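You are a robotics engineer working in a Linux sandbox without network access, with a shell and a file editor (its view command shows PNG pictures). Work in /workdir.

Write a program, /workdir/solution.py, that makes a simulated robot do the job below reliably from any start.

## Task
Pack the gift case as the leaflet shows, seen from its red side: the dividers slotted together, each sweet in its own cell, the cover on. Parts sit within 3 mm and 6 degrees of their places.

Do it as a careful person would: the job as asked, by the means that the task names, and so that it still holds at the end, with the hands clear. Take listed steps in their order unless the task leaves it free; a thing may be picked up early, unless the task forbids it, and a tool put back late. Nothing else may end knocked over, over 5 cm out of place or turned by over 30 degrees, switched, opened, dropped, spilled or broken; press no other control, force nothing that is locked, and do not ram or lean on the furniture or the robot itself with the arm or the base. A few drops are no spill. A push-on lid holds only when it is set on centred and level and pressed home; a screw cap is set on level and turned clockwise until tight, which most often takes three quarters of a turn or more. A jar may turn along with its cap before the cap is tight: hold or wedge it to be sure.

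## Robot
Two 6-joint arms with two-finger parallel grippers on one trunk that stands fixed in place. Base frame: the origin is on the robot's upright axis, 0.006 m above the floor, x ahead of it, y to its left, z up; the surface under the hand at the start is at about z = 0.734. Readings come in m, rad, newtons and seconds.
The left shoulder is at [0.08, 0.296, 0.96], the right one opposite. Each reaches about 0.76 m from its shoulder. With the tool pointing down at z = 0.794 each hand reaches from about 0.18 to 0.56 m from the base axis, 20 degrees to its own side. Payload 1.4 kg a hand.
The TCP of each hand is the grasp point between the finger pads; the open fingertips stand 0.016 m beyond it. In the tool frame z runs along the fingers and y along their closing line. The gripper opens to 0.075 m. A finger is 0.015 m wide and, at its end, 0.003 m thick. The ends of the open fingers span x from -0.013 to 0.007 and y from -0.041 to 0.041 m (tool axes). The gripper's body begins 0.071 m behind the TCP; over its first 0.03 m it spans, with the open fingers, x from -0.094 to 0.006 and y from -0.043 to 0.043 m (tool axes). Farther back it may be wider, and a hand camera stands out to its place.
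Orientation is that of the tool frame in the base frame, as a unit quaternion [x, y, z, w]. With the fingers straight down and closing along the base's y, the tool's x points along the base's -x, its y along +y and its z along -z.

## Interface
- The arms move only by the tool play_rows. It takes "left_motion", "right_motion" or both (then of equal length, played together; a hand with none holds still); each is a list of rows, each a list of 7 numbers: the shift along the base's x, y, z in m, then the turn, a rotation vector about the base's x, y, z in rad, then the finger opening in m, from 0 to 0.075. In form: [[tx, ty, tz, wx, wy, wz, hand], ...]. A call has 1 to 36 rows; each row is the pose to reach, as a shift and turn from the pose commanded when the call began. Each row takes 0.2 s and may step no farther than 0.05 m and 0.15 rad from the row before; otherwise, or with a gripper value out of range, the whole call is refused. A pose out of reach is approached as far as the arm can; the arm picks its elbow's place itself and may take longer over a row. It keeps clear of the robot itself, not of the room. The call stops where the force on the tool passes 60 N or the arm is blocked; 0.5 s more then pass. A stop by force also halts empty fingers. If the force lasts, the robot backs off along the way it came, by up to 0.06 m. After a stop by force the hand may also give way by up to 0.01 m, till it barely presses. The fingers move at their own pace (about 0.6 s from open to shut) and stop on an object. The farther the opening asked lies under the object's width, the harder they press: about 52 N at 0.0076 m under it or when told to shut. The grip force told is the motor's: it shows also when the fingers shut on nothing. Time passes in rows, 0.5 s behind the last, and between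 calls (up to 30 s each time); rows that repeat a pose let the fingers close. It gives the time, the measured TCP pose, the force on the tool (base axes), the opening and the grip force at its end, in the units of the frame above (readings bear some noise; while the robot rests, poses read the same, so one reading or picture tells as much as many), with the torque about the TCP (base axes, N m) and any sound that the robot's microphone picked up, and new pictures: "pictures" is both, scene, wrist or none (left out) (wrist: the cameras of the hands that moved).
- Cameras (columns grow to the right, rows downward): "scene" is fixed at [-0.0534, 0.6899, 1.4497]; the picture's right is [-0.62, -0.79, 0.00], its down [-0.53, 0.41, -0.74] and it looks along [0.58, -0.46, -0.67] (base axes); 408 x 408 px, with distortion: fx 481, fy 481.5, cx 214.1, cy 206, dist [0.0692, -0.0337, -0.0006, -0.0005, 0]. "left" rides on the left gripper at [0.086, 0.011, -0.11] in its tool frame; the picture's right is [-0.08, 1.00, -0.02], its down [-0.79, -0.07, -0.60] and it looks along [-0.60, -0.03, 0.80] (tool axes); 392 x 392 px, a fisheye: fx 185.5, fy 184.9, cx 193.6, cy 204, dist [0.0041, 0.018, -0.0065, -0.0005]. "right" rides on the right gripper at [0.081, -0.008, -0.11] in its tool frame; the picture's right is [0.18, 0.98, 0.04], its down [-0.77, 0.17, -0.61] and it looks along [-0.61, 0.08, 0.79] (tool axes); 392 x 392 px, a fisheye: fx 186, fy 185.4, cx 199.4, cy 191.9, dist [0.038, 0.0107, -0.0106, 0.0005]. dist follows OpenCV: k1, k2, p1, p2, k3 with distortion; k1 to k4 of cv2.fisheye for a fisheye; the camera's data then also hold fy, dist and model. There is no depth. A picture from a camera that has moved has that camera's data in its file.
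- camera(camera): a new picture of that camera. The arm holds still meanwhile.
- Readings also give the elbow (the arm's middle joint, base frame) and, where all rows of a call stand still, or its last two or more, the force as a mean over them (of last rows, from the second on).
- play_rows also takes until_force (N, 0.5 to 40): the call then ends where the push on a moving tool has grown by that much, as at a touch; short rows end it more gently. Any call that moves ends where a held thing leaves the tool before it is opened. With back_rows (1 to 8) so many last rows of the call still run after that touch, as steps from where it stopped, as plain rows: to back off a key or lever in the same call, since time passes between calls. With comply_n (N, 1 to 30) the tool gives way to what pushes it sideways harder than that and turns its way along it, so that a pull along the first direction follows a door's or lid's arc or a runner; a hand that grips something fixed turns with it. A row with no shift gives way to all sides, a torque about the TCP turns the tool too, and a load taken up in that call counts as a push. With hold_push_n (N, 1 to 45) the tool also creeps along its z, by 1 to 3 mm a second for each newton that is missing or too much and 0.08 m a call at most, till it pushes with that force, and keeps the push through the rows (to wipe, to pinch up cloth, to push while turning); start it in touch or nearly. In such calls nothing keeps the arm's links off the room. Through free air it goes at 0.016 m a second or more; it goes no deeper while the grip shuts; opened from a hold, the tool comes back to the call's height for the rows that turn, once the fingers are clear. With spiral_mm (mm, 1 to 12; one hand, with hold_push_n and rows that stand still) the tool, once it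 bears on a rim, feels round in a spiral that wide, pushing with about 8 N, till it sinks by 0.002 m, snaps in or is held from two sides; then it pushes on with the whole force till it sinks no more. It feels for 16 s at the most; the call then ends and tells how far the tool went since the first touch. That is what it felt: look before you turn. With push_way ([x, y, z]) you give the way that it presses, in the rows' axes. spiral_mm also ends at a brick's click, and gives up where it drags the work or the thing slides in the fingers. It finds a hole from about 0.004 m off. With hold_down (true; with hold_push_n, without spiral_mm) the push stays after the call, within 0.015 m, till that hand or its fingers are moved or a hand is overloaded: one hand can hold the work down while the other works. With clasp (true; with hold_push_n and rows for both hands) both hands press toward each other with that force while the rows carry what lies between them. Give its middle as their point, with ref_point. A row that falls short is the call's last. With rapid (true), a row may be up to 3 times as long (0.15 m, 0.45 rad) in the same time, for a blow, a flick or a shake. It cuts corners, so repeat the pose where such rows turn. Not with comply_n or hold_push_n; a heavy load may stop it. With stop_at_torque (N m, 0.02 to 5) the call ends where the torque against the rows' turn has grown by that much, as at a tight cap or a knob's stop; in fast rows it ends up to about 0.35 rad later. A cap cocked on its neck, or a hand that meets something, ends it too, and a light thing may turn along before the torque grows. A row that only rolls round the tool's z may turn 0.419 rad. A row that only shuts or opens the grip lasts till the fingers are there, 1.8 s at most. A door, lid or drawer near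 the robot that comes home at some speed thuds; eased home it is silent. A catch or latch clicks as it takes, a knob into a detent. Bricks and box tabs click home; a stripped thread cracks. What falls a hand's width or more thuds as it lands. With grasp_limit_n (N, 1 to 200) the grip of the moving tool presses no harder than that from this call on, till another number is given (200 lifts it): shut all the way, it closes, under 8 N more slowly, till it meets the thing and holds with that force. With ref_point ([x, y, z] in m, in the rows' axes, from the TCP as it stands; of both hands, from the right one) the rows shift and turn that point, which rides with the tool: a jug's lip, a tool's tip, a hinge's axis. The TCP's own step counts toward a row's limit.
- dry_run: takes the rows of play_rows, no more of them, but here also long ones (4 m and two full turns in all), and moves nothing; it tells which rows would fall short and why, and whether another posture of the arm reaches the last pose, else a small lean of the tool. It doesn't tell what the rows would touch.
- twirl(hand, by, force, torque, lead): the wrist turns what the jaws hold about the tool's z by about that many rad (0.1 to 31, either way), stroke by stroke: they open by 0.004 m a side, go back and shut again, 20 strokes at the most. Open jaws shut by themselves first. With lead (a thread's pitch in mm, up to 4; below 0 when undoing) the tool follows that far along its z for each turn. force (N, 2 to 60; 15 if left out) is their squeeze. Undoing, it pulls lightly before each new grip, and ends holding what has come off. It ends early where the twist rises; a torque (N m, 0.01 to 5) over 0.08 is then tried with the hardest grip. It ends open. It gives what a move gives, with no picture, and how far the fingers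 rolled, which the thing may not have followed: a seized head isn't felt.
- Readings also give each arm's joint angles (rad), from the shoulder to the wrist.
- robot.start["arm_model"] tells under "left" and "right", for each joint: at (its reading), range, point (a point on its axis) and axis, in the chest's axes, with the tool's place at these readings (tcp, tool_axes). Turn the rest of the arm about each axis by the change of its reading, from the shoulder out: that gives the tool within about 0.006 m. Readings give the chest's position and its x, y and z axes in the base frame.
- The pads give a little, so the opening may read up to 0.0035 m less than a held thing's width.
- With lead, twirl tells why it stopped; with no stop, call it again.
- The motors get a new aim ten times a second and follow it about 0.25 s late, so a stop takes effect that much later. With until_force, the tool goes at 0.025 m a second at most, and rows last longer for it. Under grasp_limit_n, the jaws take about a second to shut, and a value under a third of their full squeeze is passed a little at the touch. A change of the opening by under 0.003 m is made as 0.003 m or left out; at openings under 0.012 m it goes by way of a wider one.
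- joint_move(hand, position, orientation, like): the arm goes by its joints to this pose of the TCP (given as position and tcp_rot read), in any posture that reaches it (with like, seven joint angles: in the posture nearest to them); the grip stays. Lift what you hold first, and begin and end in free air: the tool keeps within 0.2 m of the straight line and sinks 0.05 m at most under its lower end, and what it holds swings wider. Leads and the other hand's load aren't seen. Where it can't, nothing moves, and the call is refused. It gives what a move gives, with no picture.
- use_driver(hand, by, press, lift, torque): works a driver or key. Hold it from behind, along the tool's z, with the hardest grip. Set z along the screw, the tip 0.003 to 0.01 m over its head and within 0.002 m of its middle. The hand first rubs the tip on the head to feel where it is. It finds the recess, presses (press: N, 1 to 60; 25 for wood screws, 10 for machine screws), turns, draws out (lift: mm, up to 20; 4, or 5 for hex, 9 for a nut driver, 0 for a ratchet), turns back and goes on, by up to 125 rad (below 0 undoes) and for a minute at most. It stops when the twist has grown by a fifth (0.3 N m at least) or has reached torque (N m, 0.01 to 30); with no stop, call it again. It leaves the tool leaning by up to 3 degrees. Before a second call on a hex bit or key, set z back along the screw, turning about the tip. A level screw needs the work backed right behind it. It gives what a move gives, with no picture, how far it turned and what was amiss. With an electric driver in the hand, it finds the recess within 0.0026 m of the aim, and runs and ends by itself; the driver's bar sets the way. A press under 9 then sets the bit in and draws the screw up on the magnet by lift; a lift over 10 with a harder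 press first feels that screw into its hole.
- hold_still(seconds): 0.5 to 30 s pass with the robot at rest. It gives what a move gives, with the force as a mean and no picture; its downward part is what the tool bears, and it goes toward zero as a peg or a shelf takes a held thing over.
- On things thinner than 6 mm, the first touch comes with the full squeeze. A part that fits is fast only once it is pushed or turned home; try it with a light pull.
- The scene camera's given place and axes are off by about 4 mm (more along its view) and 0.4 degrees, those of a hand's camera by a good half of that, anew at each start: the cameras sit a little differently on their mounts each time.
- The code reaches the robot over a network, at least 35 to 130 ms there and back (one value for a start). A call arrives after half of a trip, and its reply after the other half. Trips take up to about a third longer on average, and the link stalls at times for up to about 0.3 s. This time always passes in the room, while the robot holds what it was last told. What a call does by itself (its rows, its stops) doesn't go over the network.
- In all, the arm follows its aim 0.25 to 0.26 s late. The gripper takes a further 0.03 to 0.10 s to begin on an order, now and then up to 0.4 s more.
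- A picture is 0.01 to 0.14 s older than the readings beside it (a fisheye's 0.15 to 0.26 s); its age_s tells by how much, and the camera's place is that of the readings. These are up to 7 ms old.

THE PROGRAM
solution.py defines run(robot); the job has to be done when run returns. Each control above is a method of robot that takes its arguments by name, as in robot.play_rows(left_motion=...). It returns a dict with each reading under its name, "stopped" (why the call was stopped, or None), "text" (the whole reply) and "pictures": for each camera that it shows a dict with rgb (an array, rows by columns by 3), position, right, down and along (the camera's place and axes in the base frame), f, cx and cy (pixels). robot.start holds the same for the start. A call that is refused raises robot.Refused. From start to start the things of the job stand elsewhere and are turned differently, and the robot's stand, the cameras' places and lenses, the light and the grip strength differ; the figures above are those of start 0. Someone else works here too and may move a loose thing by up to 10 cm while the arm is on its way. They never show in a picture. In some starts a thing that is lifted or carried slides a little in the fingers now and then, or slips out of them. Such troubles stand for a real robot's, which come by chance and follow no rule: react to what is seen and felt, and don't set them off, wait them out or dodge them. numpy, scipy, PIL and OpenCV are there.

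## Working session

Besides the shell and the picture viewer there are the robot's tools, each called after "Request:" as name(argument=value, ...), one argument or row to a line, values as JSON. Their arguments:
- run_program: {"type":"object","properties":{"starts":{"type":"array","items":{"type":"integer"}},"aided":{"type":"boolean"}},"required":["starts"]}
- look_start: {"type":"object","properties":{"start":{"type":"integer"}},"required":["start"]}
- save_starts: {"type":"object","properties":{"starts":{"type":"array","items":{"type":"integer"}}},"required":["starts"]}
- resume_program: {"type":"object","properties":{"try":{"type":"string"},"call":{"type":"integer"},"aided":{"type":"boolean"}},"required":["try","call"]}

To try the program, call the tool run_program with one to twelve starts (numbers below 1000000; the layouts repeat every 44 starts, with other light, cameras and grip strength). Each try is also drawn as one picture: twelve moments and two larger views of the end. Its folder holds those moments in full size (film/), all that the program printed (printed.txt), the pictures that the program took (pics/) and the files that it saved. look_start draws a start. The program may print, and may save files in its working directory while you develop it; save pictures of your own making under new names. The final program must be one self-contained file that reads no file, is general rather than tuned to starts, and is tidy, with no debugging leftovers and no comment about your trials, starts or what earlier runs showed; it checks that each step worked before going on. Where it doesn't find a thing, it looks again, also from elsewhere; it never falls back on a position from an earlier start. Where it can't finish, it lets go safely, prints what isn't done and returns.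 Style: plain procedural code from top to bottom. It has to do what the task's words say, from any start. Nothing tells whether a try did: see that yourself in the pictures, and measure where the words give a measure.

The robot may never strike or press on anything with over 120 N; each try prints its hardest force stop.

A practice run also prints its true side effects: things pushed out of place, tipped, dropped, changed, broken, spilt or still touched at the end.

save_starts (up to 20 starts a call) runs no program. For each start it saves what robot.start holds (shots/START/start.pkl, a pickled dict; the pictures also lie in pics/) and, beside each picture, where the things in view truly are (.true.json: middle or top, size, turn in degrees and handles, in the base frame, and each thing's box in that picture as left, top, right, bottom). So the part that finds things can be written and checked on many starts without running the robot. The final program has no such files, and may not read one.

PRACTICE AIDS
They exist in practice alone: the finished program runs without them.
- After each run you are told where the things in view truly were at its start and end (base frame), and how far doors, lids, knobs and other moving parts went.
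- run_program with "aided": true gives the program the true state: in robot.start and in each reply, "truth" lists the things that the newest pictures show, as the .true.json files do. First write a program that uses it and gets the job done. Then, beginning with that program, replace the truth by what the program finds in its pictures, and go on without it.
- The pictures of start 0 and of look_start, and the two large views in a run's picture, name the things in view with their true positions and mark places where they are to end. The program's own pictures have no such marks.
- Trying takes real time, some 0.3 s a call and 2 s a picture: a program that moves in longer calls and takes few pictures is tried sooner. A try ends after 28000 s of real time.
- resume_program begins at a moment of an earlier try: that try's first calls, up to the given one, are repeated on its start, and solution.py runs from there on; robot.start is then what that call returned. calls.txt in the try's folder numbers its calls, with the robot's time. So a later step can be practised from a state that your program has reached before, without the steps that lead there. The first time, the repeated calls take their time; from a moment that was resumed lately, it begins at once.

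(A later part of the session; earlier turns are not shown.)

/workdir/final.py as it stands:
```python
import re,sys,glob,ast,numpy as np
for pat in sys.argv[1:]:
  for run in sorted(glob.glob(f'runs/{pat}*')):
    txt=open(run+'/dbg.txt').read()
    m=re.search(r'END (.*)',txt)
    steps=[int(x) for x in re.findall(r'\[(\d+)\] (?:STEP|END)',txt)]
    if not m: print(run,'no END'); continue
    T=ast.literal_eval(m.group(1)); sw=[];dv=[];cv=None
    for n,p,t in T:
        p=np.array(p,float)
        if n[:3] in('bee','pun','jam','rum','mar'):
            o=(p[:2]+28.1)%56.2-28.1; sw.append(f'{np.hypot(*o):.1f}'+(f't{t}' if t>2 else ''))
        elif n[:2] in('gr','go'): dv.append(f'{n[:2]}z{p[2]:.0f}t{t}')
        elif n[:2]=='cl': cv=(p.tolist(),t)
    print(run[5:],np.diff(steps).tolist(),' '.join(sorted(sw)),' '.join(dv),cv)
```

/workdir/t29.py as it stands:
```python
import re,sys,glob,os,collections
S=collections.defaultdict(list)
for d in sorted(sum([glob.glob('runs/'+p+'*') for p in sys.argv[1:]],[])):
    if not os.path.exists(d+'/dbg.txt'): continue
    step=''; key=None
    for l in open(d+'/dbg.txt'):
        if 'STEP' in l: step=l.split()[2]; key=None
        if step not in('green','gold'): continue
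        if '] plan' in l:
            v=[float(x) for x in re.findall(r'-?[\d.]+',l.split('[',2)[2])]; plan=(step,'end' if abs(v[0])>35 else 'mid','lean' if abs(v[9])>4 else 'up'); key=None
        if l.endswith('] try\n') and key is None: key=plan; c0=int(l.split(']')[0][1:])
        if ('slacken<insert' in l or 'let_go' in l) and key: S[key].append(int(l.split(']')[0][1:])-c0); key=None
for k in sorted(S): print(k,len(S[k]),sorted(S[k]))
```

```bash
cd /workdir && cat src/50_motion.py src/60_search.py
```

```text
# ---------------------------------------------------------------- moving and looking

# How far a joint's aim may lead it without moving it (rad), and the torque that it gives for more lead (N m / rad).
FRICTION = np.array([0.003, 0.008, 0.008, 0.008, 0.004, 0.004])
JOINT_STIFFNESS = np.array([80, 80, 80, 10, 10, 10])
FINGER_STEP = 3 * MM


class Trouble(Exception):
    """A step could not be done."""


def rows_of(arm, poses):
    aim = arm["aim"]
    turns = turn_vector(poses[:, :3, :3] @ aim[:3, :3].T)
    return np.c_[poses[:, :3, 3] - aim[:3, 3], turns, np.full(len(poses), arm["opening"])].tolist()


def mean_squeeze(job, hand):
    """The grip's force, as a mean of readings."""
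    readings = []
    for _ in range(5):
        note_readings(job, job["robot"].hold_still(seconds=0.5))
        readings.append(job[hand]["squeeze"])
    DEBUG(job, "squeeze", job[hand]["width"] / mm(job), readings)
    return np.mean(readings)


def play(job, hand, path, opening=None, **options):
    """Moves a hand through these joint readings, one row each. Tells whether it got to the end."""
    arm, links = job[hand], job[hand]["links"]
    low = np.maximum(links["low"], [-9, -9, links["crank"] + 0.1, -9, -9, -9])
    run_up = np.linspace(aimed_joints(job, hand), path[0], int(abs(path[0] - aimed_joints(job, hand)).max() / 0.02) + 2)[1:-1]
    poses = tool_at(links, np.clip(np.r_[run_up, path, path[-1:]], low + 0.003, links["high"] - 0.003))
    arm["opening"] = arm["opening"] if opening is None else min(opening, 0.075)
    for part in np.array_split(poses, (len(poses) + 35) // 36):
        reply = job["robot"].play_rows(**{hand + "_motion": rows_of(arm, part)}, **options)
        note_readings(job, reply)
        DEBUG(job, hand, reply, part[-1])
        arm["aim"] = part[-1]
        arm["holding"] = arm["holding"] and (arm["squeeze"] > 0.35 or mean_squeeze(job, hand) > 0.17) and arm["width"] > 1 * MM
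        if reply["stopped"] or "out of reach" in reply["text"]:
            for halted in HANDS if reply["stopped"] else [hand]:
                job[halted].update(aim=read_pose(reply, halted), synced=False)
            rest = path[abs(path - arm["joints"]).max(1).argmin() + 1:]
            false_alarm = arm["holding"] and "left the tool" in reply["text"]
            return false_alarm and (len(rest) == 0 or play(job, hand, rest, **options))
    return True


def aimed_joints(job, hand):
    return joints_for(job[hand]["links"], job[hand]["aim"])[0]


def aimed_pose(job, hand):
    return tool_pose(job, hand, aimed_joints(job, hand))


def between(A, B, step):
    """Poses along the straight way from A to B, at most a step apart."""
    way, spun = B[:3, 3] - A[:3, 3], turn_vector(B[:3, :3] @ A[:3, :3].T)
    count = int(max(np.linalg.norm(way), 0.3 * np.linalg.norm(spun)) / step) + 1
    share = np.arange(1, count + 1)[:, None] / count
    return pose(turn(share * spun) @ A[:3, :3], A[:3, 3] + share * way)


def glide(job, hand, targets, step=0.012, **options):
    """Moves the tool along straight lines through the target poses."""
    corners = [aimed_pose(job, hand), *targets]
    poses = np.concatenate([between(A, B, step) for A, B in zip(corners, corners[1:])])
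    return play(job, hand, joints_at(job, hand, poses)[0], **options)


def ease(job, hand, target):
    """Goes on slowly to a pose, leading the joints by as much as they trail now."""
    lead = aimed_joints(job, hand) - job[hand]["joints"]
    return play(job, hand, joints_at(job, hand, between(tool_pose(job, hand), target, 0.004))[0] + lead)


def rise(job, hand, height, step=0.006):
    return glide(job, hand, [shift(z=height) @ tool_pose(job, hand)], step)


def grip(job, hand, opening, rows=4, **options):
    """Opens or shuts the fingers with the arm at rest."""
    play(job, hand, np.tile(aimed_joints(job, hand), (rows, 1)), opening, **options)


def seize(job, hand, force, thinnest, thickest):
    """Shuts the fingers, and tells whether they came to rest on something of the expected thickness."""
    grip(job, hand, 0, 8, grasp_limit_n=force)
    job[hand]["holding"] = thinnest < job[hand]["width"] < thickest
    return job[hand]["holding"]


def pinch(job, hand, width, wide):
    """Grips a frail thing with the last of the fingers' smallest step, where they are slowest, and tighter if need be.

    Only part of that step is asked for: it is made in full, and the motor doesn't press on to get there.
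    """
    for opening in width - np.arange(7) * 0.4 * MM:
        grip(job, hand, opening + FINGER_STEP, 1)
        grip(job, hand, job[hand]["width"] - 0.7 * FINGER_STEP, 1)
        if mean_squeeze(job, hand) > 0.42:
            job[hand]["holding"] = True
            return True
        grip(job, hand, wide, 1)
    return False


def slacken(job, hand):
    """Takes the strain out of the joints."""
    joints = job[hand]["joints"]
    play(job, hand, np.linspace(aimed_joints(job, hand), np.clip(aimed_joints(job, hand), joints - FRICTION, joints + FRICTION), 3))


def let_go(job, hand, opening):
    """Opens the fingers and draws them up."""
    job[hand].update(holding=False, load=[])
    grip(job, hand, opening)
    rise(job, hand, 0.05)


def travel(job, hand, target, **options):
    """Swings the arm by its joints, through free air, without sinking on the way."""
    arm = job[hand]
    if not arm["synced"]:
        here = tool_at(arm["links"], arm["joints"])
        try:
            note_readings(job, job["robot"].joint_move(
                hand=hand, position=here[:3, 3].tolist(), orientation=Rotation.from_matrix(here[:3, :3]).as_quat().tolist(),
                like=np.insert(arm["joints"], 2, 0).tolist()))
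            arm["aim"], arm["synced"] = here, True
        except job["robot"].Refused:
            pass
    first, last = aimed_joints(job, hand), joints_at(job, hand, target)[0]
    sketch = tool_at(arm["links"], np.linspace(first, last, 11))
    count = int(15 * np.linalg.norm(to_six(inverse(sketch[:-1]) @ sketch[1:]) / np.repeat([0.042, 0.13], 3), axis=1).max()) + 2
    share = np.arange(1, count + 1) / count
    share = share ** 2 * (3 - 2 * share)
    path = first + share[:, None] * (last - first)
    poses = tool_at(arm["links"], path)
    poses[:, 2, 3] = np.maximum(poses[:, 2, 3], np.interp(share, [0, 1], sketch[[0, -1], 2, 3]))
    raised, room = joints_for(arm["links"], poses)
    return play(job, hand, np.where(room[:, None] > 0, raised, path), **options)


def steer(job, hand, target, limits, tries=5):
    """Works the soft joints toward a pose until the tool is within so much of it, sideways, upward and in its turn."""
    for attempt in range(tries + 1):
        tool = tool_pose(job, hand)
        off = target[:3, 3] - tool[:3, 3]
        errors = np.hypot(*off[:2]), abs(off[2]), np.linalg.norm(to_six(inverse(tool) @ target)[3:])
        if np.all(np.less(errors, limits)):
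            return True
        wanted = joints_at(job, hand, target)[0]
        lead = np.clip(aimed_joints(job, hand) - wanted + 0.8 * (wanted - job[hand]["joints"]), -0.035, 0.035)
        if attempt == tries or not play(job, hand, (wanted + lead)[None]):
            return False


def look(job, hand):
    """A new picture from a hand's camera."""
    arm = job[hand]
    view = prepare(job["robot"].camera(camera=hand)["pictures"][hand], arm["mount"], arm["width"])
    view.update(hand=hand, joints=arm["joints"])
    DEBUG(job, view)
    return view


def park(job, hand):
    side = 1 if hand == "left" else -1
    spot = shift(0.25, 0.45 * side, 1.0) @ pointing(0.5 * side)
    if np.linalg.norm((tool_pose(job, hand) - spot)[:3, 3]) > 0.03:
        travel(job, hand, spot)


def make_way(job, hand):
    job["working"] = hand
    park(job, "left" if hand == "right" else "right")


def viewpoint(job, hand, point, distance, swing, least_slant):
    """The tool pose within reach from which the camera looks most steeply at a point, clear of the fingers."""
    way = point - job[hand]["links"]["root"]
    slant, turned = (a.ravel() for a in np.meshgrid(np.arange(least_slant, 57, 4) * DEG, swing * np.array([1, 0.5, 0])))
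    yaw = np.arctan2(way[1], way[0]) + turned
    eye = point + distance * np.c_[-np.sin(slant) * np.cos(yaw), -np.sin(slant) * np.sin(yaw), np.cos(slant)]
    tools = shift(*eye.T) @ pointing(yaw, slant - 12 * DEG) @ shift(*-job[hand]["mount"][:3, 3])
    room = joints_at(job, hand, tools)[1]
    if room.max() < 0.004 and distance < 0.5:
        return viewpoint(job, hand, point, distance + 0.04, swing, least_slant)
    return tools[np.argmin(slant - np.abs(turned) - 1000 * np.minimum(room, 0.004))]


def past_load(job, view):
    """The view without the pixels that the thing in the hand takes up."""
    arm, hidden = job[view["hand"]], np.zeros(view["free"].shape, np.uint8)
    for corners in arm["load"]:
        paint(hidden, view, carry(inverse(arm["mount"]), corners))
    return dict(view, free=view["free"] * (1 - cv2.dilate(hidden, np.ones((5, 5), np.uint8))))


def fit_held(job, view, model, held, stiffness):
    """Fits a thing that is in or near the fingers; its poses are in tool axes."""
    mount, size = job[view["hand"]]["mount"], mm(job) / MM
    expected = inverse(mount) @ held
    expected[:3, 3] /= size
    loose = np.linalg.inv(np.linalg.inv(stiffness) + depth_doubt(model, expected))
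    fit = fit_pose(view, model, expected, loose)
    DEBUG(job, view, fit, expected, "held")
    seen = expected @ from_six(np.linalg.solve(stiffness, loose @ to_six(inverse(expected) @ fit["pose"])))
    return dict(fit, pose=mount @ pose(seen[:3, :3], seen[:3, 3] * size))


# ---------------------------------------------------------------- finding things by their colours

def resemblance(looks, look, spread):
    return 1 / (1 + ((((looks - look) / spread) ** 2).sum(-1) / 4) ** 3)


def likeness(looks, trait):
    """Near 1 where the looks have this trait, or are those of this material, and near 0 elsewhere."""
    warm = np.clip((looks[..., 0] - looks[..., 1] - 0.2) / 0.25, 0, 1)
    if trait in ("warm", "plain"):
        return warm if trait == "warm" else 1 - warm
    if trait == "red":
        return np.clip((looks[..., 0] + 0.3 * np.minimum(looks[..., 1], 0) - 0.25) / 0.3, 0, 1)
    if trait == "yellow":
        return np.clip(-looks[..., 1] / 0.3, -0.3, 1)
    if trait == SEAL:
        return np.clip((-looks[..., 1] - 0.5) / 0.4, 0, 1) * resemblance(looks[..., :1], 0.1 - 0.08 * looks[..., 1:2], 0.1)
    if trait == RUM:
        reddish = np.interp(looks[..., 0] + 0.2 * looks[..., 1], [0.09, 0.2, 0.6, 0.85], [0, 1, 1, 0])
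        return reddish * np.interp(looks[..., 2], [-1.05, -0.7], [1, 0])
    narrowing = [0.4, 0.4, 1] if trait in (BEEHIVE, PUNCH, MARZIPAN) else 1
    return resemblance(looks, MATERIALS[trait, 0], MATERIALS[trait, 2] * narrowing)


def pattern_of(thing, x, y):
    """How a thing looks from above (mm): a height, and the areas where a trait counts for or against it."""
    r, square = np.hypot(x, y), np.maximum(abs(x), abs(y))
    if thing == "case":
        return 18, [("warm", 0.8, abs(square - 88) < 6), ("warm", -0.5, square < 65), ("warm", -0.5, abs(square - 115) < 6),
                    ("red", 0.4, (abs(x + 92) < 9) & (abs(y) < 60))]
    if thing == "rack":
        out = np.maximum(abs(x) - RACK_SIZE[0] / 2, abs(y) - RACK_SIZE[1] / 2)
        return 12, [("warm", 0.5, out < 0), ("plain", -0.5, out < -15), ("plain", 0.5, abs(out - 14) < 8)]
    if thing == "cover":
        return COVER_TOP, [(SEAL, 1, r < 9), ("warm", -1, abs(r - 24) < 5), ("warm", -2, abs(r - 50) < 15)]
    if thing == "band":
        return COVER_PLATE - 1, [("yellow", 3, abs(square - 92) < 4), ("yellow", -3, abs(abs(square - 92) - 7) < 3)]
    if thing == JAM:
        return 25, [("red", 0.6, r < 7), (BISCUIT, 0.5, abs(r - 13.5) < 2), ("red", -2, abs(r - 17) < 4)]
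    inner = 11 if thing == RUM else 13.5
    return 25 if thing == PUNCH else 20, [(thing, 1, r < inner), (thing, -1.5, abs(r - inner - 10) < 3)]


def search(job, views, thing, centre=(0.48, 0), reach=(0.36, 0.66), most=1, floor=0.0):
    """The likeliest places of a thing within reach of a point, as rows of score, x, y and heading."""
    pixel, half, yaws = {"case": (4, 43, range(-180, 180, 5)), "rack": (4, 37, range(-90, 90, 4)),
                         "band": (2, 72, range(-45, 45, 2))}.get(thing, (2, 33, [0]))
    u, v = np.mgrid[-half:half + 1, -half:half + 1] * pixel
    height, areas = pattern_of(thing, u, v)
    counts = (np.ones(2) * reach / mm(job) / pixel).astype(int) + half
    x, y = np.mgrid[-counts[0]:counts[0] + 1, -counts[1]:counts[1] + 1] * pixel * mm(job) + np.reshape(centre[:2], (2, 1, 1))
    points = np.stack([x, y, np.full(x.shape, job["state"][SLOT["table"]] + floor + height * mm(job))], -1)
    maps, total = {trait: 0 for trait, _, _ in areas}, 1e-12
    for view in views:
        uv, steep = pixels(job, view, points), unit(eye_pose(job, view)[:3, 3] - points)[..., 2]
        weight, looks = sample(view["free"], uv) * (steep > 0.3) * steep ** 12, sample(view["looks"], uv)
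        maps, total = {trait: maps[trait] + weight * likeness(looks, trait) for trait in maps}, total + weight
    scores = []
    for yaw in np.radians(yaws):
        areas = pattern_of(thing, u * np.cos(yaw) + v * np.sin(yaw), v * np.cos(yaw) - u * np.sin(yaw))[1]
        scores.append(sum(cv2.filter2D(maps[trait] / total, -1, worth * area / area.sum()) for trait, worth, area in areas))
    score, places = np.full(x.shape, -1.0), []
    score[half:-half, half:-half] = np.max(scores, 0)[half:-half, half:-half]
    score[np.min([np.linalg.norm((points - job[hand]["links"]["root"])[..., :2], axis=2) for hand in HANDS], 0) > 0.78] = -1
    if thing in SYMBOLS:
        walls_and_blocks = abs(abs(carry(inverse(thing_pose(job, "case")), points)[..., :2]).max(2) / mm(job) - 100) < 26
        score[walls_and_blocks] = -1
    for _ in range(most):
        i, j = np.unravel_index(score.argmax(), score.shape)
        places.append([score[i, j], x[i, j], y[i, j], yaws[np.argmax([s[i, j] for s in scores])] * DEG])
        score[np.hypot(x - x[i, j], y - y[i, j]) < 0.0005 * pixel * half] = -1
    return np.array(places)


# Looks of the packing card's symbols against their background: of the least red part and of the reddest part.
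SYMBOLS = {BEEHIVE: [[0.25, -0.58, -0.55], [0.32, -0.62, -0.68]], PUNCH: [[0.36, 0.22, -0.1], [0.46, 0.29, -0.25]],
           JAM: [[0.08, 0.04, 0.05], [0.95, -0.2, -1.0]], RUM: [[0.16, -0.12, -1.45], [0.26, -0.12, -1.55]],
           MARZIPAN: [[-0.25, -0.47, -0.33], [-0.21, -0.45, -0.36]]}


def read_grid(view, middle, axes):
    """How well each kind suits each cell, for grids over this strip with these level and upward axes."""
    cells = (np.arange(-1, 2) + 1j * (np.arange(3)[:, None] + 0.72))[..., None] / 3
    spots = cells + np.r_[(0.12 + 0.12j) * 1j ** np.arange(4), 0.0175 * np.sqrt(np.arange(1, 26)) * np.exp(2.4j * np.arange(25))]
    points = middle + np.einsum("rcsk,nkj->nrcsj", np.stack([spots.real, spots.imag], -1), axes)
    uv = project(view, points @ camera_pose(view)[:3, :3])
    around, inside = np.split(sample(view["looks"], uv), [4], 3)
    paper = np.median(around, (1, 2, 3), keepdims=True)
    inside = np.take_along_axis(inside - paper, np.argsort(inside[..., :1], 3), 3)
    parts = np.stack([inside[..., 1:9, :].mean(3), inside[..., -5:, :].mean(3)], 3).clip([-0.35, -0.85, -1.7], [1, 0.33, 1])
    fits = [resemblance(parts, looks, [0.06, 0.22, 0.17] + 0.2 * np.linalg.norm(looks, axis=1)[:, None]) for looks in SYMBOLS.values()]
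    return np.prod(fits, -1) * resemblance(around, paper, [0.1, 0.25, 0.25]).mean(-1) * sample(view["free"], uv).mean(-1) ** 2


def read_card(view):
    """The kinds on the packing card, by rows from its red side and from left to right; None if they can't be told.

    Each long red patch is tried as the level strip at the foot of the grid, with the card leaning back by any angle.
    """
    count, labels = cv2.connectedComponents(((likeness(view["looks"], "red") > 0.6) * view["free"]).astype(np.uint8))
    random, best, order = np.random.default_rng(0), 0.4, None
    for label in range(1, count):
        sights = rays(view, np.argwhere(labels == label)[:, ::-1]) @ camera_pose(view)[:3, :3].T
        if len(sights) < 60 or sights[:, 2].max() > -0.1:
            continue
        strip = sights / -sights[:, 2:]
        along = np.linalg.svd(strip - strip.mean(0), full_matrices=False)[2][0]
        along *= np.sign(np.cross(along, strip.mean(0))[2])
        ends = np.percentile((strip - strip.mean(0)) @ along, [0.5, 99.5])
        guesses = np.c_[-np.linspace(0, 1.5, 16)[:, None] * along, np.full((16, 2), 0.97)]
        for spread in (0.08, 0.04, 0.02):
            guesses = random.normal(random.choice(guesses, 500), spread * np.array([1, 1, 1, 0.5, 0.5]))
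            tilts = turn(guesses[:, :3])
            axes = np.stack([tilts @ along, tilts[..., 2]], 1) * (ends[1] - ends[0]) * guesses[:, 3:, None]
            fits = read_grid(view, strip.mean(0) + ends.mean() * along, axes)
            ranks = np.argsort(-fits.max(0).sum((1, 2)))
            guesses, fits = guesses[ranks[:5]], fits[:, ranks[0]]
        second, first = np.sort(fits, 0)[-2:]
        sureness = first.mean() * ((first - second) / (first + 0.1)).min()
        if sureness > best and len(np.unique(fits.argmax(0))) == len(SYMBOLS):
            best, order = sureness, np.array(list(SYMBOLS))[fits.argmax(0)]
    DEBUG(None, "card", best, None if order is None else order.ravel())
    return order
```

```bash
cd /workdir && cat src/65_survey.py src/80_sweets.py
```

```text
# ---------------------------------------------------------------- getting to know the scene

# Poses high over the table, from which the cameras take in all that the arms can reach: hand, x, y, yaw and pitch.
LOOKOUTS = [("left", 0.42, 0.3, 0, 0), ("left", 0.45, 0.33, 0, 28), ("right", 0.44, -0.03, 10, 18),
            ("right", 0.42, -0.3, 0, 0), ("right", 0.45, -0.33, 0, 28), ("left", 0.44, 0.05, -10, 18)]


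def look_round(job, turned=0.0):
    views = []
    for hand in HANDS:
        park(job, hand)
    for hand, x, y, yaw, pitch in LOOKOUTS:
        travel(job, hand, shift(x, y, 1.0) @ pointing(yaw * DEG + turned, pitch * DEG), opening=0.075)
        views.append(look(job, hand))
    return views


def look_at(job, hand, point, distance, swing=0.0, slant=16):
    make_way(job, hand)
    travel(job, hand, viewpoint(job, hand, point, distance, swing, slant))
    return look(job, hand)


def best_eye(job, hand, point):
    """This hand, unless it is too far away to look down on a point and the other one is clearly nearer."""
    away = {one: np.linalg.norm((point - job[one]["links"]["root"])[:2]) for one in HANDS}
    return min(HANDS, key=lambda one: max(away[one], 0.5) + 0.04 * (one != hand))


def calibrate_mount(job, hand, views):
    """Finds where the camera truly sits from the fingertips, which alone stay sharp in the mean of its pictures."""
    own, mount = [view for view in views if view["hand"] == hand], job[hand]["mount"]
    mean = prepare(dict(own[0], rgb=np.mean([view["rgb"] for view in own], 0)))
    fingers = make_model(fingertip_solids(job[hand]["width"] / MM), 1.5, ANYTHING)
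    fit = fit_pose(mean, fingers, inverse(mount), leeway(2.5 * MM, 0.15 * DEG, mount[:3, 3]))
    DEBUG(job, "mount", fit["share"], SIX(fit["pose"] @ mount))
    if fit["share"] > 0.4:
        job[hand]["mount"] = inverse(fit["pose"])


def rack_model(job):
    standing = [placed(divider_solids(material), slot_pose(slot)) for slot, material in job["racked"].items()]
    return make_model(sum(standing, rack_solids()))


def case_and_dividers(job):
    seated = [DIVIDER_SEATS[number] for number in job["packed"]]
    return sum((placed(divider_solids(material), seat) for material, seat in seated), case_solids())


def case_and_contents(job):
    feet = [within(job, "case", shift(*sweet["point"]))[:3, 3] for sweet in job["sweets"] if in_case(job, sweet["point"])]
    return case_and_dividers(job) + [(lathe([(19, 0), (19, 26)], 8) + foot, OTHER) for foot in feet]


def case_model(job):
    return make_model(case_and_contents(job))


def in_case(job, point):
    return abs(within(job, "case", shift(*point))[:2, 3]).max() < CASE_OUTER


def find(job, views, thing, model, **where):
    """Searches the views for the case or the rack, and tells whether its model fits at one of the likeliest places."""
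    for score, x, y, yaw in search(job, views, thing, most=2, **where):
        DEBUG(job, "find", thing, score, x, y, yaw)
        if score > 0.45:
            suppose(job, thing, [x, y, 0, yaw], [0.012, 0.012, 0, 4 * DEG])
            if any(locate(job, view, thing, model, 0.45) for view in by_steepness(job, views, thing_pose(job, thing)[:3, 3])[:2]):
                return True
    return False


def steepness(job, view, point):
    """The sine of the angle at which a view looks down on a point, or 0 if the point is hidden there."""
    free = sample(view["free"], pixels(job, view, point + lathe([(0, 20), (12, 20)], 4) * MM))
    return free.min() * unit(eye_pose(job, view)[:3, 3] - point)[2]


def by_steepness(job, views, point):
    return sorted(views, key=lambda view: -steepness(job, view, point))


def read_order(job):
    """Looks out over the table, this way and that, until the packing card can be read."""
    for hand, side in (("right", 1), ("left", -1)):
        make_way(job, hand)
        for y, yaw, pitch in ((-0.03, 5, 58), (-0.15, -10, 55), (0.05, 25, 55), (-0.25, 0, 45), (-0.3, -30, 55)):
            travel(job, hand, shift(0.5, side * y, 1.0) @ pointing(side * yaw * DEG, pitch * DEG))
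            order = read_card(look(job, hand))
            if order is not None:
                return order
    raise Trouble("the packing card can't be read")


def note_sweets(job, views, **where):
    """Finds again the sweets that are lost, and the loose ones that should show; any that is missing stays lost."""
    for sweet in job["sweets"]:
        searched = not where or abs(sweet["point"] - where["centre"])[:2].max() < where["reach"] - 0.01
        if searched and not in_case(job, sweet["point"]):
            sweet["lost"] |= max(steepness(job, view, sweet["point"]) for view in views) > 0.6
    known = [sweet["point"] for sweet in job["sweets"] if not sweet["lost"]]
    for kind in {sweet["kind"] for sweet in job["sweets"] if sweet["lost"]}:
        sweets = [sweet for sweet in job["sweets"] if sweet["lost"] and sweet["kind"] == kind]
        places = search(job, views, kind, most=4, **where)
        merits = np.full((len(sweets), len(places) + len(sweets)), 0.25)
        for merit, sweet in zip(merits, sweets):
            gaps = np.array([np.linalg.norm(places[:, 1:3] - point[:2], axis=1) for point in [sweet["point"], *known, *sweet["not at"]]])
            unlikely = np.interp(gaps[0], [0.012, 0.018, 0.2, 0.3], [0, 0.15, 0.2, 0.45])
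            merit[:len(places)] = (places[:, 0] - unlikely) * (gaps[1:] > 0.03).all(0)
        for sweet, k in zip(sweets, linear_sum_assignment(-merits)[1]):
            if k < len(places):
                DEBUG(job, "sweet", kind, places[k, 0], (places[k, 1:3] - sweet["point"][:2]) / MM)
                sweet["point"][:2], sweet["lost"] = places[k, 1:3], False


def survey(job):
    """Finds all the parts and the packing order, and learns the errors of both arms from views of the case."""
    job.update(packed=set(), sweets=[], racked={}, visited=[])
    views = look_round(job)
    for hand in HANDS:
        calibrate_mount(job, hand, views)
    for turned in (0.4, -0.4, None):
        if any(find(job, [view], "case", case_model(job)) for view in views[::-1]):
            break
        if turned is None:
            raise Trouble("the case is not to be found")
        views = look_round(job, turned)
    for hand in HANDS:
        for distance, swing in ((0.27, 0), (0.19, 1), (0.19, -1)):
            locate(job, look_at(job, hand, thing_pose(job, "case")[:3, 3], distance, swing), "case", case_model(job))
    job["order"] = read_order(job)
    table = job["state"][SLOT["table"]]
    tray = np.median([search(job, views, kind)[0, 1:3] for kind in SYMBOLS], 0)
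    job["sweets"] = [{"kind": kind, "point": np.r_[tray, table + TRAY_FLOOR * mm(job)], "lost": True, "not at": [], "cell": None}
                     for kind in job["order"].ravel()]
    note_sweets(job, views)
    _, x, y, yaw = search(job, views, "rack")[0]
    suppose(job, "rack", [x, y, 0, yaw], [0.012, 0.012, 0, 4 * DEG])
    job["cover"] = np.r_[search(job, views, "cover")[0, 1:3], table]


# ---------------------------------------------------------------- sweets

# The opening (mm) at which the fingers just hold each kind; the softer it is, the more it gives.
SWEET_GRIPS = {BEEHIVE: 34.1, RUM: 34.1, JAM: 34.9, MARZIPAN: 34.3, PUNCH: 33.8}
SAME_CELL = 0.014


def cell_point(job, cell):
    row, column = cell
    return on(job, "case", shift((row - 1) * CELL, (1 - column) * CELL, CASE_FLOOR))[:3, 3]


def sweet_model(job, sweet, T):
    """The model of a sweet at a pose in the base frame, with the things near it that may hide part of it."""
    near = case_and_dividers(job)
    for other in job["sweets"]:
        if other is not sweet and not other["lost"]:
            near += placed(sweet_solids(other["kind"]), within(job, "case", shift(*other["point"])))
    near = [(corners, CLUTTER) for corners, _ in placed(near, inverse(within(job, "case", T)))
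            if (corners.min(0) < 50).all() and (corners.max(0) > [-50, -50, 13]).all()]
    return make_model(sweet_solids(sweet["kind"]) + near, 3, CLUTTER)


def sweet_hold(job, pitch):
    """The tool's pose from the foot of a sweet: low enough to hold it, high enough not to drag a divider up."""
    return shift(z=12.5 * mm(job) + 2 * MM) @ pointing(0, pitch) @ shift(z=2 * MM - FINGERTIP)


def clearance(job, sweet, tools, opening):
    """How far the fingers keep from the cells' walls and from the other sweets."""
    outline = [[x, side * (opening / 2 / MM + thick), 16 - up] for up, thick in ((0, 3), (8, 4), (16, 5), (24, 6.5), (32, 8), (48, 15))
               for x in (6, -up / 2, -6 - 0.9 * up) for side in (1, -1)]
    points = np.array(outline) * MM @ np.swapaxes(tools[..., :3, :3], -1, -2) + tools[..., None, :3, 3]
    X = carry(inverse(thing_pose(job, "case")), points) / mm(job)
    square = abs(X[..., :2]).max(-1)
    aside = np.where(square < 1.5 * CELL, (CELL - DIVIDER_THICKNESS) / 2 - abs(wrap(X[..., :2], CELL)).max(-1), square - CASE_OUTER)
    gaps = [np.maximum(aside, X[..., 2] - CASE_TOP - 1)]
    for other in job["sweets"]:
        if other is not sweet:
            X = (points - other["point"]) / mm(job)
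            gaps.append(np.maximum(np.hypot(X[..., 0], X[..., 1]) - SWEET_RADIUS, X[..., 2] - SWEET_HEIGHT))
    return np.min(gaps, (0, -1)) * mm(job)


def sweet_opening(job, point):
    return 35 * mm(job) + (2 if in_case(job, point) else 4) * FINGER_STEP


def plan_sweet(job, sweet, source, goal, hands=HANDS):
    """The best way to carry a sweet upright between two points: its cost, the hand, its pitch and its yaw at both ends."""
    pitch, yaw = np.meshgrid(np.arange(0, 49, 4) * DEG, np.arange(-120, 121, 7.5) * DEG + place_of(job, "case")[3], indexing="ij")
    plans = []
    for hand in hands:
        costs = []
        for point in (source, goal):
            tools = shift(*point) @ spin("z", yaw) @ sweet_hold(job, pitch)
            joints, room = joints_at(job, hand, tools)
            room = np.minimum(room, joints_at(job, hand, shift(z=0.05) @ tools)[1])
            tight = np.maximum(4 - clearance(job, sweet, tools, sweet_opening(job, point)) / MM, 0)
            twist = abs(joints[..., 4] - np.pi / 2) + 0.3 * abs(joints[..., 5])
            costs.append(0.15 * tight ** 2 + twist + 150 * np.maximum(0.03 - room, 0) + 2000 * (room < 0.006))
        if np.linalg.norm(goal - source) <= SAME_CELL:
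            costs = [np.mean(costs, 0)] * 2
        total = costs[0].min(1) + costs[1].min(1) + ((pitch[:, 0] / DEG - 12) / 15) ** 2 + 2 * (hand != job["working"])
        best = total.argmin()
        plans.append((total[best], hand, pitch[best, 0], *(yaw[best, cost[best].argmin()] for cost in costs)))
    return min(plans)


def next_move(job, sweet, cell, hands=HANDS):
    """Where to carry a sweet next, and how: to its cell, or to an empty one from where the other hand can take it on."""
    source, goal = sweet["point"], cell_point(job, cell)
    plan = plan_sweet(job, sweet, source, goal, hands)
    moves = [(plan[0], goal, plan)]
    if plan[0] > 25:
        for between_cell in np.ndindex(3, 3):
            stop = cell_point(job, between_cell)
            if min(np.linalg.norm(other["point"] - stop) for other in job["sweets"]) > 0.03:
                plan = plan_sweet(job, sweet, source, stop, hands)
                cost = plan[0] + plan_sweet(job, sweet, stop, goal)[0] + 10 * (job["order"][between_cell] == sweet["kind"])
                moves.append((cost, stop, plan))
    return min(moves, key=lambda move: move[0])


def stands_there(job, view, sweet):
    """Makes a sweet the item, and tells whether its model fits near its recorded place."""
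    floor, doubt = (CASE_FLOOR, 0) if in_case(job, sweet["point"]) else (TRAY_FLOOR, 1 * MM)
    suppose(job, "item", [*sweet["point"][:2], floor * mm(job), 0], [4 * MM, 4 * MM, doubt, 0])
    sweet["lost"] = not locate(job, view, "item", sweet_model(job, sweet, thing_pose(job, "item")), 0.55)
    if not sweet["lost"]:
        sweet["point"], sweet["not at"] = thing_pose(job, "item")[:3, 3], []
    return not sweet["lost"]


def seek_elsewhere(job, sweet):
    sweet["lost"], sweet["not at"] = True, sweet["not at"][-1:] + [sweet["point"].copy()]
    note_sweets(job, look_round(job))


def spot_sweet(job, hand, sweet):
    """Looks down on a sweet. Tells whether it stands about where it should; if not, it is searched for."""
    expected = sweet["point"].copy()
    for distance, swing in ((0.18, 0), (0.2, 0.7), (0.28, -0.7)):
        view = look_at(job, best_eye(job, hand, expected), expected + [0, 0, 0.015], distance, swing)
        if in_case(job, expected):
            locate(job, view, "case", case_model(job))
            if stands_there(job, view, sweet):
                return True
        sweet["lost"] = True
        note_sweets(job, [view], centre=expected, reach=0.16)
        if np.linalg.norm(sweet["point"] - expected) > 0.025:
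            return False
        if stands_there(job, view, sweet):
            return True
    seek_elsewhere(job, sweet)
    return False


def measure_sweet(job, hand, sweet):
    """Looks at a sweet in its cell from other sides too, till two views agree or one is outvoted."""
    places = [within(job, "case", shift(*sweet["point"]))[:3, 3]]
    for swing in (0.8, -0.8):
        view = look_at(job, best_eye(job, hand, sweet["point"]), sweet["point"] + [0, 0, 0.015], 0.17, swing, 24)
        locate(job, view, "case", case_model(job))
        if stands_there(job, view, sweet):
            places.append(within(job, "case", shift(*sweet["point"]))[:3, 3])
            if np.ptp(places, axis=0).max() < 1.2:
                break
    DEBUG(job, "places", np.array(places)[:, :2].ravel())
    sweet.update(point=on(job, "case", shift(*np.median(places, 0)))[:3, 3], lost=False)


def take_sweet(job, hand, sweet, yaw, pitch):
    """Grips the item softly; gives its pose in tool axes, or None."""
    def grasp(height):
        return shift(z=height) @ thing_pose(job, "item") @ spin("z", yaw) @ sweet_hold(job, pitch)

    def look_again():
        view = look(job, hand)
        if in_case(job, sweet["point"]):
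            locate(job, view, "case", case_model(job))
        return locate(job, view, "item", sweet_model(job, sweet, thing_pose(job, "item")), 0.5)

    opening = sweet_opening(job, sweet["point"])
    make_way(job, hand)
    travel(job, hand, grasp(0.055), opening=opening, grasp_limit_n=200)
    glide(job, hand, [grasp(0.03)])
    if look_again():
        steer(job, hand, grasp(0.017), (1.2 * MM, 2.5 * MM, 1 * DEG), 3)
        ease(job, hand, grasp(0.001))
        look_again()
        if (tool_pose(job, hand) - grasp(0))[2, 3] < 6 * MM:
            steer(job, hand, grasp(0), (1.2 * MM, 0.8 * MM, 1 * DEG), 3)
            DEBUG(job, "grasp", SIX(inverse(grasp(0)) @ tool_pose(job, hand))[:2], (tool_pose(job, hand) - grasp(0))[2, 3] / MM)
            if pinch(job, hand, SWEET_GRIPS[sweet["kind"]] * mm(job), opening):
                held = inverse(tool_pose(job, hand)) @ thing_pose(job, "item") @ spin("z", yaw)
                return shift(y=-held[1, 3]) @ held
    let_go(job, hand, opening)
    return None


def watch_sweet(job, hand, sweet, held):
    """Looks at the sweet in the hand and at the case under it; gives its pose in tool axes."""
    view, model = look(job, hand), sweet_model(job, sweet, tool_pose(job, hand) @ held)
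    fit = fit_held(job, view, model, held, leeway(np.array([1, 0.4, 1.5]) * MM, np.array([0.2, 0.2, 0.01]) * DEG))
    held = fit["pose"] if fit["share"] > 0.5 else held
    job[hand]["load"] = [carry(held, lathe([(SWEET_RADIUS, 0), (SWEET_RADIUS, SWEET_HEIGHT)], 8) * mm(job))]
    locate(job, past_load(job, view), "case", case_model(job), 0.3)
    return held


def put_sweet(job, hand, sweet, held, goal, yaw):
    """Brings the gripped sweet to just over a point on the floor of the case, unless it slips out on the way."""
    def over(height):
        return shift(z=height) @ thing_pose(job, "case") @ spot @ inverse(held)

    def slipped():
        sweet["point"][:2] = (tool_pose(job, hand) @ held)[:2, 3]
        return not job[hand]["holding"]

    spot = inverse(thing_pose(job, "case")) @ shift(*goal) @ spin("z", yaw)
    if np.linalg.norm(goal - sweet["point"]) > SAME_CELL:
        rise(job, hand, 0.055, 0.004)
        if slipped():
            return
        travel(job, hand, over(0.05))
        if slipped():
            return
        glide(job, hand, [over(0.036)], 0.004)
        held = watch_sweet(job, hand, sweet, held)
        steer(job, hand, over(0.025), (1.5 * MM, 3 * MM, 1 * DEG))
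        if slipped():
            return
        ease(job, hand, over(0.006))
    else:
        steer(job, hand, over(0.004), (1 * MM, 1.5 * MM, 1.5 * DEG), 4)
    held = watch_sweet(job, hand, sweet, held)
    for height in (0.0025, 0.004):
        if slipped() or steer(job, hand, over(height), (0.6 * MM, 1.5 * MM, 1.5 * DEG), 4):
            break
    DEBUG(job, "now", SIX(inverse(over(0) @ held) @ tool_pose(job, hand) @ held))


def pack_sweet(job, cell, tolerance):
    """Brings a sweet of the right kind to a cell, and shifts it there until it is seen to stand in the middle."""
    kind = job["order"][cell]
    choice = [sweet for sweet in job["sweets"] if sweet["cell"] == cell]
    choice = choice or [sweet for sweet in job["sweets"] if sweet["kind"] == kind and sweet["cell"] is None]
    sweet = min(choice, key=lambda sweet: next_move(job, sweet, cell)[0] + 500 * sweet["lost"])
    sweet["cell"], misses, empty_grips = cell, [], 0
    for attempt in range(18):
        hand = next_move(job, sweet, cell)[2][1]
        if not spot_sweet(job, hand, sweet):
            continue
        if np.linalg.norm(sweet["point"] - cell_point(job, cell)) < SAME_CELL:
            measure_sweet(job, hand, sweet)
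            misses.append((sweet["point"] - cell_point(job, cell)) * [1, 1, 0])
            off = np.linalg.norm(misses[-1])
            DEBUG(job, "result", cell, kind, (carry(inverse(thing_pose(job, "case")), sweet["point"]) / mm(job)).round(1), off / MM, NEAR(sweet["point"]))
            if off < tolerance + 0.15 * MM * len(misses):
                return
            if len(misses) >= 8 and off < 6 * MM:
                print(f"A sweet stays {off / MM:.0f} mm from the middle of its cell.")
                return
        cost, goal, (_, _, pitch, yaw, goal_yaw) = next_move(job, sweet, cell, [hand])
        DEBUG(job, "plan", hand, cost, np.degrees([pitch, yaw, goal_yaw]), goal - cell_point(job, cell))
        held = take_sweet(job, hand, sweet, yaw, pitch) if cost < 1000 else None
        empty_grips += held is None
        if held is not None:
            put_sweet(job, hand, sweet, held, goal - np.clip(0.3 * sum(misses[1:]), -2 * MM, 2 * MM), goal_yaw)
            let_go(job, hand, 35 * mm(job) + 5 * MM)
        elif empty_grips % 3 == 0 and not misses:
            seek_elsewhere(job, sweet)
    raise Trouble("a sweet could not be found, reached or set in its cell")
```

```bash
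cd /workdir && cat src/85_cover.py src/90_run.py
```

```text
# ---------------------------------------------------------------- the cover

def cover_hold(job, pitch):
    return shift(z=(COVER_TOP - 5) * mm(job)) @ pointing(0, pitch) @ shift(z=8 * MM - FINGERTIP)


def plan_cover(job, source, hands=HANDS):
    """The best way to carry the cover by its knob: its cost, the hand, the tool's pose on the cover, and its seat."""
    pitch, yaw, quarter = np.meshgrid(np.arange(10, 57, 2) * DEG, np.arange(0, 360, 5) * DEG, np.arange(4) * np.pi / 2, indexing="ij")
    hold, seat = spin("z", yaw) @ cover_hold(job, pitch), shift(z=COVER_SEAT) @ spin("z", quarter)
    plans = []
    for hand in hands:
        cost = ((pitch / DEG - 22) / 15) ** 2
        for tools in (source @ hold, on(job, "case", seat) @ hold):
            joints, room = joints_at(job, hand, tools)
            room = np.minimum(room, joints_at(job, hand, shift(z=0.05) @ tools)[1])
            twist = abs(joints[..., 4] - np.pi / 2) + 0.3 * abs(joints[..., 5])
            cost = cost + twist + 200 * np.maximum(0.03 - room, 0) + 1000 * (room < 0.004)
        best = np.unravel_index(cost.argmin(), cost.shape)
        plans.append((cost[best], hand, hold[best], seat[best]))
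    return min(plans, key=lambda plan: plan[0])


def spot_cover(job, hand, model):
    """Looks at the cover from two sides and makes it the item. Tells whether it was found about where it should be."""
    def view_from(swing, slant):
        view = look_at(job, hand, job["cover"] + [0, 0, floor + 0.03], 0.195, swing, slant)
        if inside:
            locate(job, view, "case", case_model(job), 0.25)
        return view

    inside = in_case(job, job["cover"])
    floor = COVER_SEAT * mm(job) * inside
    view = view_from(0.7, 16)
    score, x, y, _ = search(job, [view], "cover", job["cover"], 0.14, floor=floor)[0]
    DEBUG(job, "cover", score, x, y)
    if score < 0.4 and not inside:
        job["cover"][:2] = search(job, look_round(job), "cover")[0, 1:3]
        return False
    if score >= 0.4:
        moved, job["cover"][:2] = np.linalg.norm(job["cover"][:2] - [x, y]), (x, y)
        if moved > 0.03:
            return False
    _, x, y, yaw = search(job, [view], "band", job["cover"], 0.012, floor=floor)[0]
    place = [*job["cover"][:2], floor, place_of(job, "case")[3]] if inside else [x, y, floor, yaw]
    suppose(job, "item", place, [5 * MM, 5 * MM, 4 * MM * inside, 2 * DEG])
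    return locate(job, view, "item", model) and locate(job, view_from(-0.7, 44 if inside else 16), "item", model)


def take_cover(job, hand, model, hold):
    """Grips the cover by its knob and lifts it; gives its pose in tool axes, or None."""
    def grasp(height):
        return shift(z=height) @ thing_pose(job, "item") @ hold

    travel(job, hand, grasp(0.06), opening=0.045)
    for height in (0.025, 0.002):
        glide(job, hand, [grasp(height)], 0.005)
        if not locate(job, look(job, hand), "item", model, 0.3):
            rise(job, hand, 0.05)
            return None
    steer(job, hand, grasp(0), (1.2 * MM, 1.2 * MM, 0.8 * DEG))
    if not seize(job, hand, 30, 20 * mm(job), 30 * mm(job)):
        let_go(job, hand, 0.045)
        return None
    held = inverse(tool_pose(job, hand)) @ thing_pose(job, "item")
    glide(job, hand, [grasp(0.035)], 0.004)
    ease(job, hand, grasp(0.068 - place_of(job, "item")[2]))
    return held


def watch_cover(job, hand, model, held):
    """Looks at the cover in the hand and at the case through it; gives its pose in tool axes, or None if it is gone."""
    if not job[hand]["holding"]:
        return None
    view = look(job, hand)
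    fit = fit_held(job, view, model, held, leeway(1.2 * MM, 1 * DEG, [0, 0, COVER_TOP * MM]))
    locate(job, view, "case", case_model(job), 0.25)
    return fit["pose"] if fit["share"] > 0.4 else held


def seat_cover(job, hand, held, seat):
    """Lowers the cover onto the rim, rocks it until it slips over, and presses it home."""
    fit = {"hand": hand, "half": CASE_OUTER * mm(job), "lean": np.eye(4), "seat": on(job, "case", seat), "held": held, "trim": 0.0}
    rim = (CASE_TOP - COVER_SEAT) * mm(job) / MM
    steer(job, hand, tool_for(fit, np.array([0, 0, 0, rim + 5, rim + 5]) * MM), (0.8 * MM, 3 * MM, 0.5 * DEG))
    ease(job, hand, tool_for(fit, np.array([0, 0, 0, 2, 2]) * MM))
    DEBUG(job, "now", offsets_of(job, fit) / MM)
    for sway in ((0, 0, 0), (3, 0, 0), (0, 3, 3), (0, 3, -3), (4, 4, 4), (4, -4, -4), (0, 5, -5)):
        if work_in(job, fit, [0, 0, 0, 0, 0], [0, 0, 0, -1, -1], [*sway, 0, 0])[3:].mean() < 1.5:
            return work_in(job, fit, [0, 0, 0, 0, 0], [0, 0, 0, -5, -5])[3:].mean() < 1.5
    return False


def lay_cover(job, hand, model, held, seat):
    """Carries the cover to the case and seats it, unless it slips out on the way."""
    def over(height):
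        return shift(z=height + sag) @ on(job, "case", seat) @ inverse(held)

    sag = (aimed_pose(job, hand) - tool_pose(job, hand))[2, 3]
    for attempt in range(4):
        if not job[hand]["holding"]:
            return
        if attempt == 0:
            travel(job, hand, over(0.047))
        else:
            glide(job, hand, [over(0.015)])
        job["cover"][:2] = (tool_pose(job, hand) @ held)[:2, 3]
        held = watch_cover(job, hand, model, held)
        DEBUG(job, "try")
        if held is None or attempt and seat_cover(job, hand, held, seat):
            return


def put_cover(job):
    model = make_model(cover_solids(), 4, ANYTHING)
    for attempt in range(8):
        hand = plan_cover(job, shift(*job["cover"]))[1]
        if not spot_cover(job, hand, model):
            continue
        off = place_of(job, "item") - place_of(job, "case") - [0, 0, COVER_SEAT * mm(job), 0]
        DEBUG(job, "result", off * [1000, 1000, 1000, 57.3], REL(["cover"]))
        if abs(off[:3]).max() < 2.5 * MM and abs(wrap(off[3], np.pi / 2)) < 2 * DEG:
            return
        cost, _, hold, seat = plan_cover(job, thing_pose(job, "item"), [hand])
        DEBUG(job, "plan", hand, cost, SIX(hold))
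        held = take_cover(job, hand, model, hold) if cost < 1000 else None
        if held is not None:
            lay_cover(job, hand, model, held, seat)
            slacken(job, hand)
            let_go(job, hand, 0.045)
    raise Trouble("the cover could not be found, reached or seated")


# ---------------------------------------------------------------- the job

def pack_row(job, row):
    """Fills a row, beginning at the end away from the loose sweets."""
    tray = np.mean([sweet["point"] for sweet in job["sweets"]], 0)
    for column in sorted(range(3), key=lambda column: -np.linalg.norm(cell_point(job, (row, column)) - tray)):
        pack_sweet(job, (row, column), 1.2 * MM)


def check_packing(job):
    """Looks once more at all that later steps may have disturbed, and sets it right."""
    for number, (material, _) in enumerate(DIVIDER_SEATS):
        if material == GOLD:
            pack_divider(job, number)
    for cell in np.ndindex(3, 3):
        pack_sweet(job, cell, 1.7 * MM)


def set_down(job, hand):
    """Lowers whatever a hand still holds until it touches, and lets go."""
    if job[hand]["holding"]:
        drop = tool_pose(job, hand)[2, 3] - job["state"][SLOT["table"]] - 0.025
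        glide(job, hand, [shift(z=-drop) @ tool_pose(job, hand)], 0.004, until_force=5)
        let_go(job, hand, job[hand]["width"] + 0.012)


def run(robot):
    job = begin(robot)
    steps = [("finding the parts", survey, ())]
    steps += [(f"{'green' if seat[0] == GREEN else 'gold'} divider", pack_divider, (number,)) for number, seat in enumerate(DIVIDER_SEATS)]
    steps += [(f"{name} row of sweets", pack_row, (row,)) for row, name in ((2, "back"), (1, "middle"), (0, "front"))]
    steps += [("last check of the packing", check_packing, ()), ("cover", put_cover, ())]
    for done, (_, step, arguments) in enumerate(steps):
        DEBUG(job, "STEP", _)
        try:
            step(job, *arguments)
        except (Trouble, robot.Refused) as trouble:
            print(f"Stopped: {trouble}. Not done: {', '.join(name for name, _, _ in steps[done:])}.")
            break
    for hand in HANDS:
        set_down(job, hand)
        park(job, hand)
    DEBUG(job, "END", REL([""]))
```

```bash
cd /workdir && python3 final.py 048 2>&1 | cut -c1-260; python3 t29.py 048 | cut -c1-200
```

```text
048_start12 [30, 31, 37, 33, 32, 187, 213, 152, 47, 35] 0.0 0.2 0.6 1.0 1.0 1.1 1.1 1.1 1.6 goz15t0 goz15t0 grz15t0 grz15t0 ([-0.8, -1.1, 42.2], 0)
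048_start13 [30, 39, 34, 29, 34, 107, 102, 202, 47, 47] 0.1 0.8 0.8 0.9 1.2 1.2 1.2 1.2 1.3 goz15t0 goz15t0 grz15t0 grz15t0 ([-1.0, 0.0, 42.9], 0)
048_start15 [31, 33, 32, 35, 30, 139, 136, 112, 52, 31] 0.0 0.3 0.4 0.6 0.6 0.7 0.9 1.1 1.5 goz16t0 goz16t0 grz16t0 grz16t0 ([0.0, 0.0, 43.1], 0)
048_start16 [31, 34, 29, 39, 717, 208, 150, 152, 50, 38] 0.8 1.0 1.0 1.1 1.2 1.5 1.7 2.0 2.5 goz15t0 goz15t1 grz15t0 grz15t1 ([1.1, -1.0, 42.5], 0)
048_start17 [31, 149]   None
048_start19 [30, 66, 35, 32, 1359]  goz15t0 goz24t4 grz15t0 grz15t0 None
048_start22 [31, 35, 33, 35, 32, 213, 168, 162, 52, 37] 0.3 0.6 0.6 0.7 0.7 1.0 1.2 1.4 1.7 grz14t0 grz14t0 goz14t0 goz14t0 ([1.0, 1.0, 42.2], 0)
048_start23 [30, 34, 32, 31, 33, 178, 227, 111, 45, 35] 0.4 0.4 0.6 1.0 1.2 1.5 1.6 1.9 2.0 grz16t0 grz16t0 goz16t0 goz16t0 ([1.0, 1.1, 43.1], 0)
048_start26 [31, 30, 290, 35, 32, 154, 167, 174, 45, 34] 0.4 0.9 1.1 1.1 1.4 1.5 1.5 1.5 2.2 goz15t0 goz15t0 grz15t0 grz15t0 ([1.0, 1.1, 42.5], 0)
048_start28 [31, 29, 31, 30, 54, 180, 147, 158, 47, 49] 0.0 0.2 0.8 0.8 0.9 1.1 1.2 1.2 1.2 goz15t0 goz15t0 grz15t0 grz15t0 ([-0.1, -1.0, 42.7], 0)
048_start3 [31, 35, 32, 33, 34, 223, 168, 140, 47, 35] 0.0 0.9 1.0 1.0 1.0 1.1 1.2 1.5 1.5 goz16t6 goz15t1 grz16t0 grz16t0 ([1.1, -1.0, 42.6], 0)
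048_start6 [31, 31, 29, 33, 1191]  goz28t9 goz18t2 grz17t90 grz7t90 None
('gold', 'end', 'up') 44 [8, 8, 9, 10, 10, 10, 11, 11, 11, 11, 12, 12, 12, 12, 12, 13, 13, 13, 14, 16, 32, 63, 68, 113, 113, 114, 114, 115, 115, 116, 119, 120, 120, 120, 121, 122, 127, 128, 130, 134, 
('green', 'end', 'up') 26 [7, 8, 8, 9, 9, 9, 9, 9, 10, 10, 10, 10, 10, 10, 11, 11, 11, 12, 12, 12, 12, 12, 13, 14, 76, 209]
```

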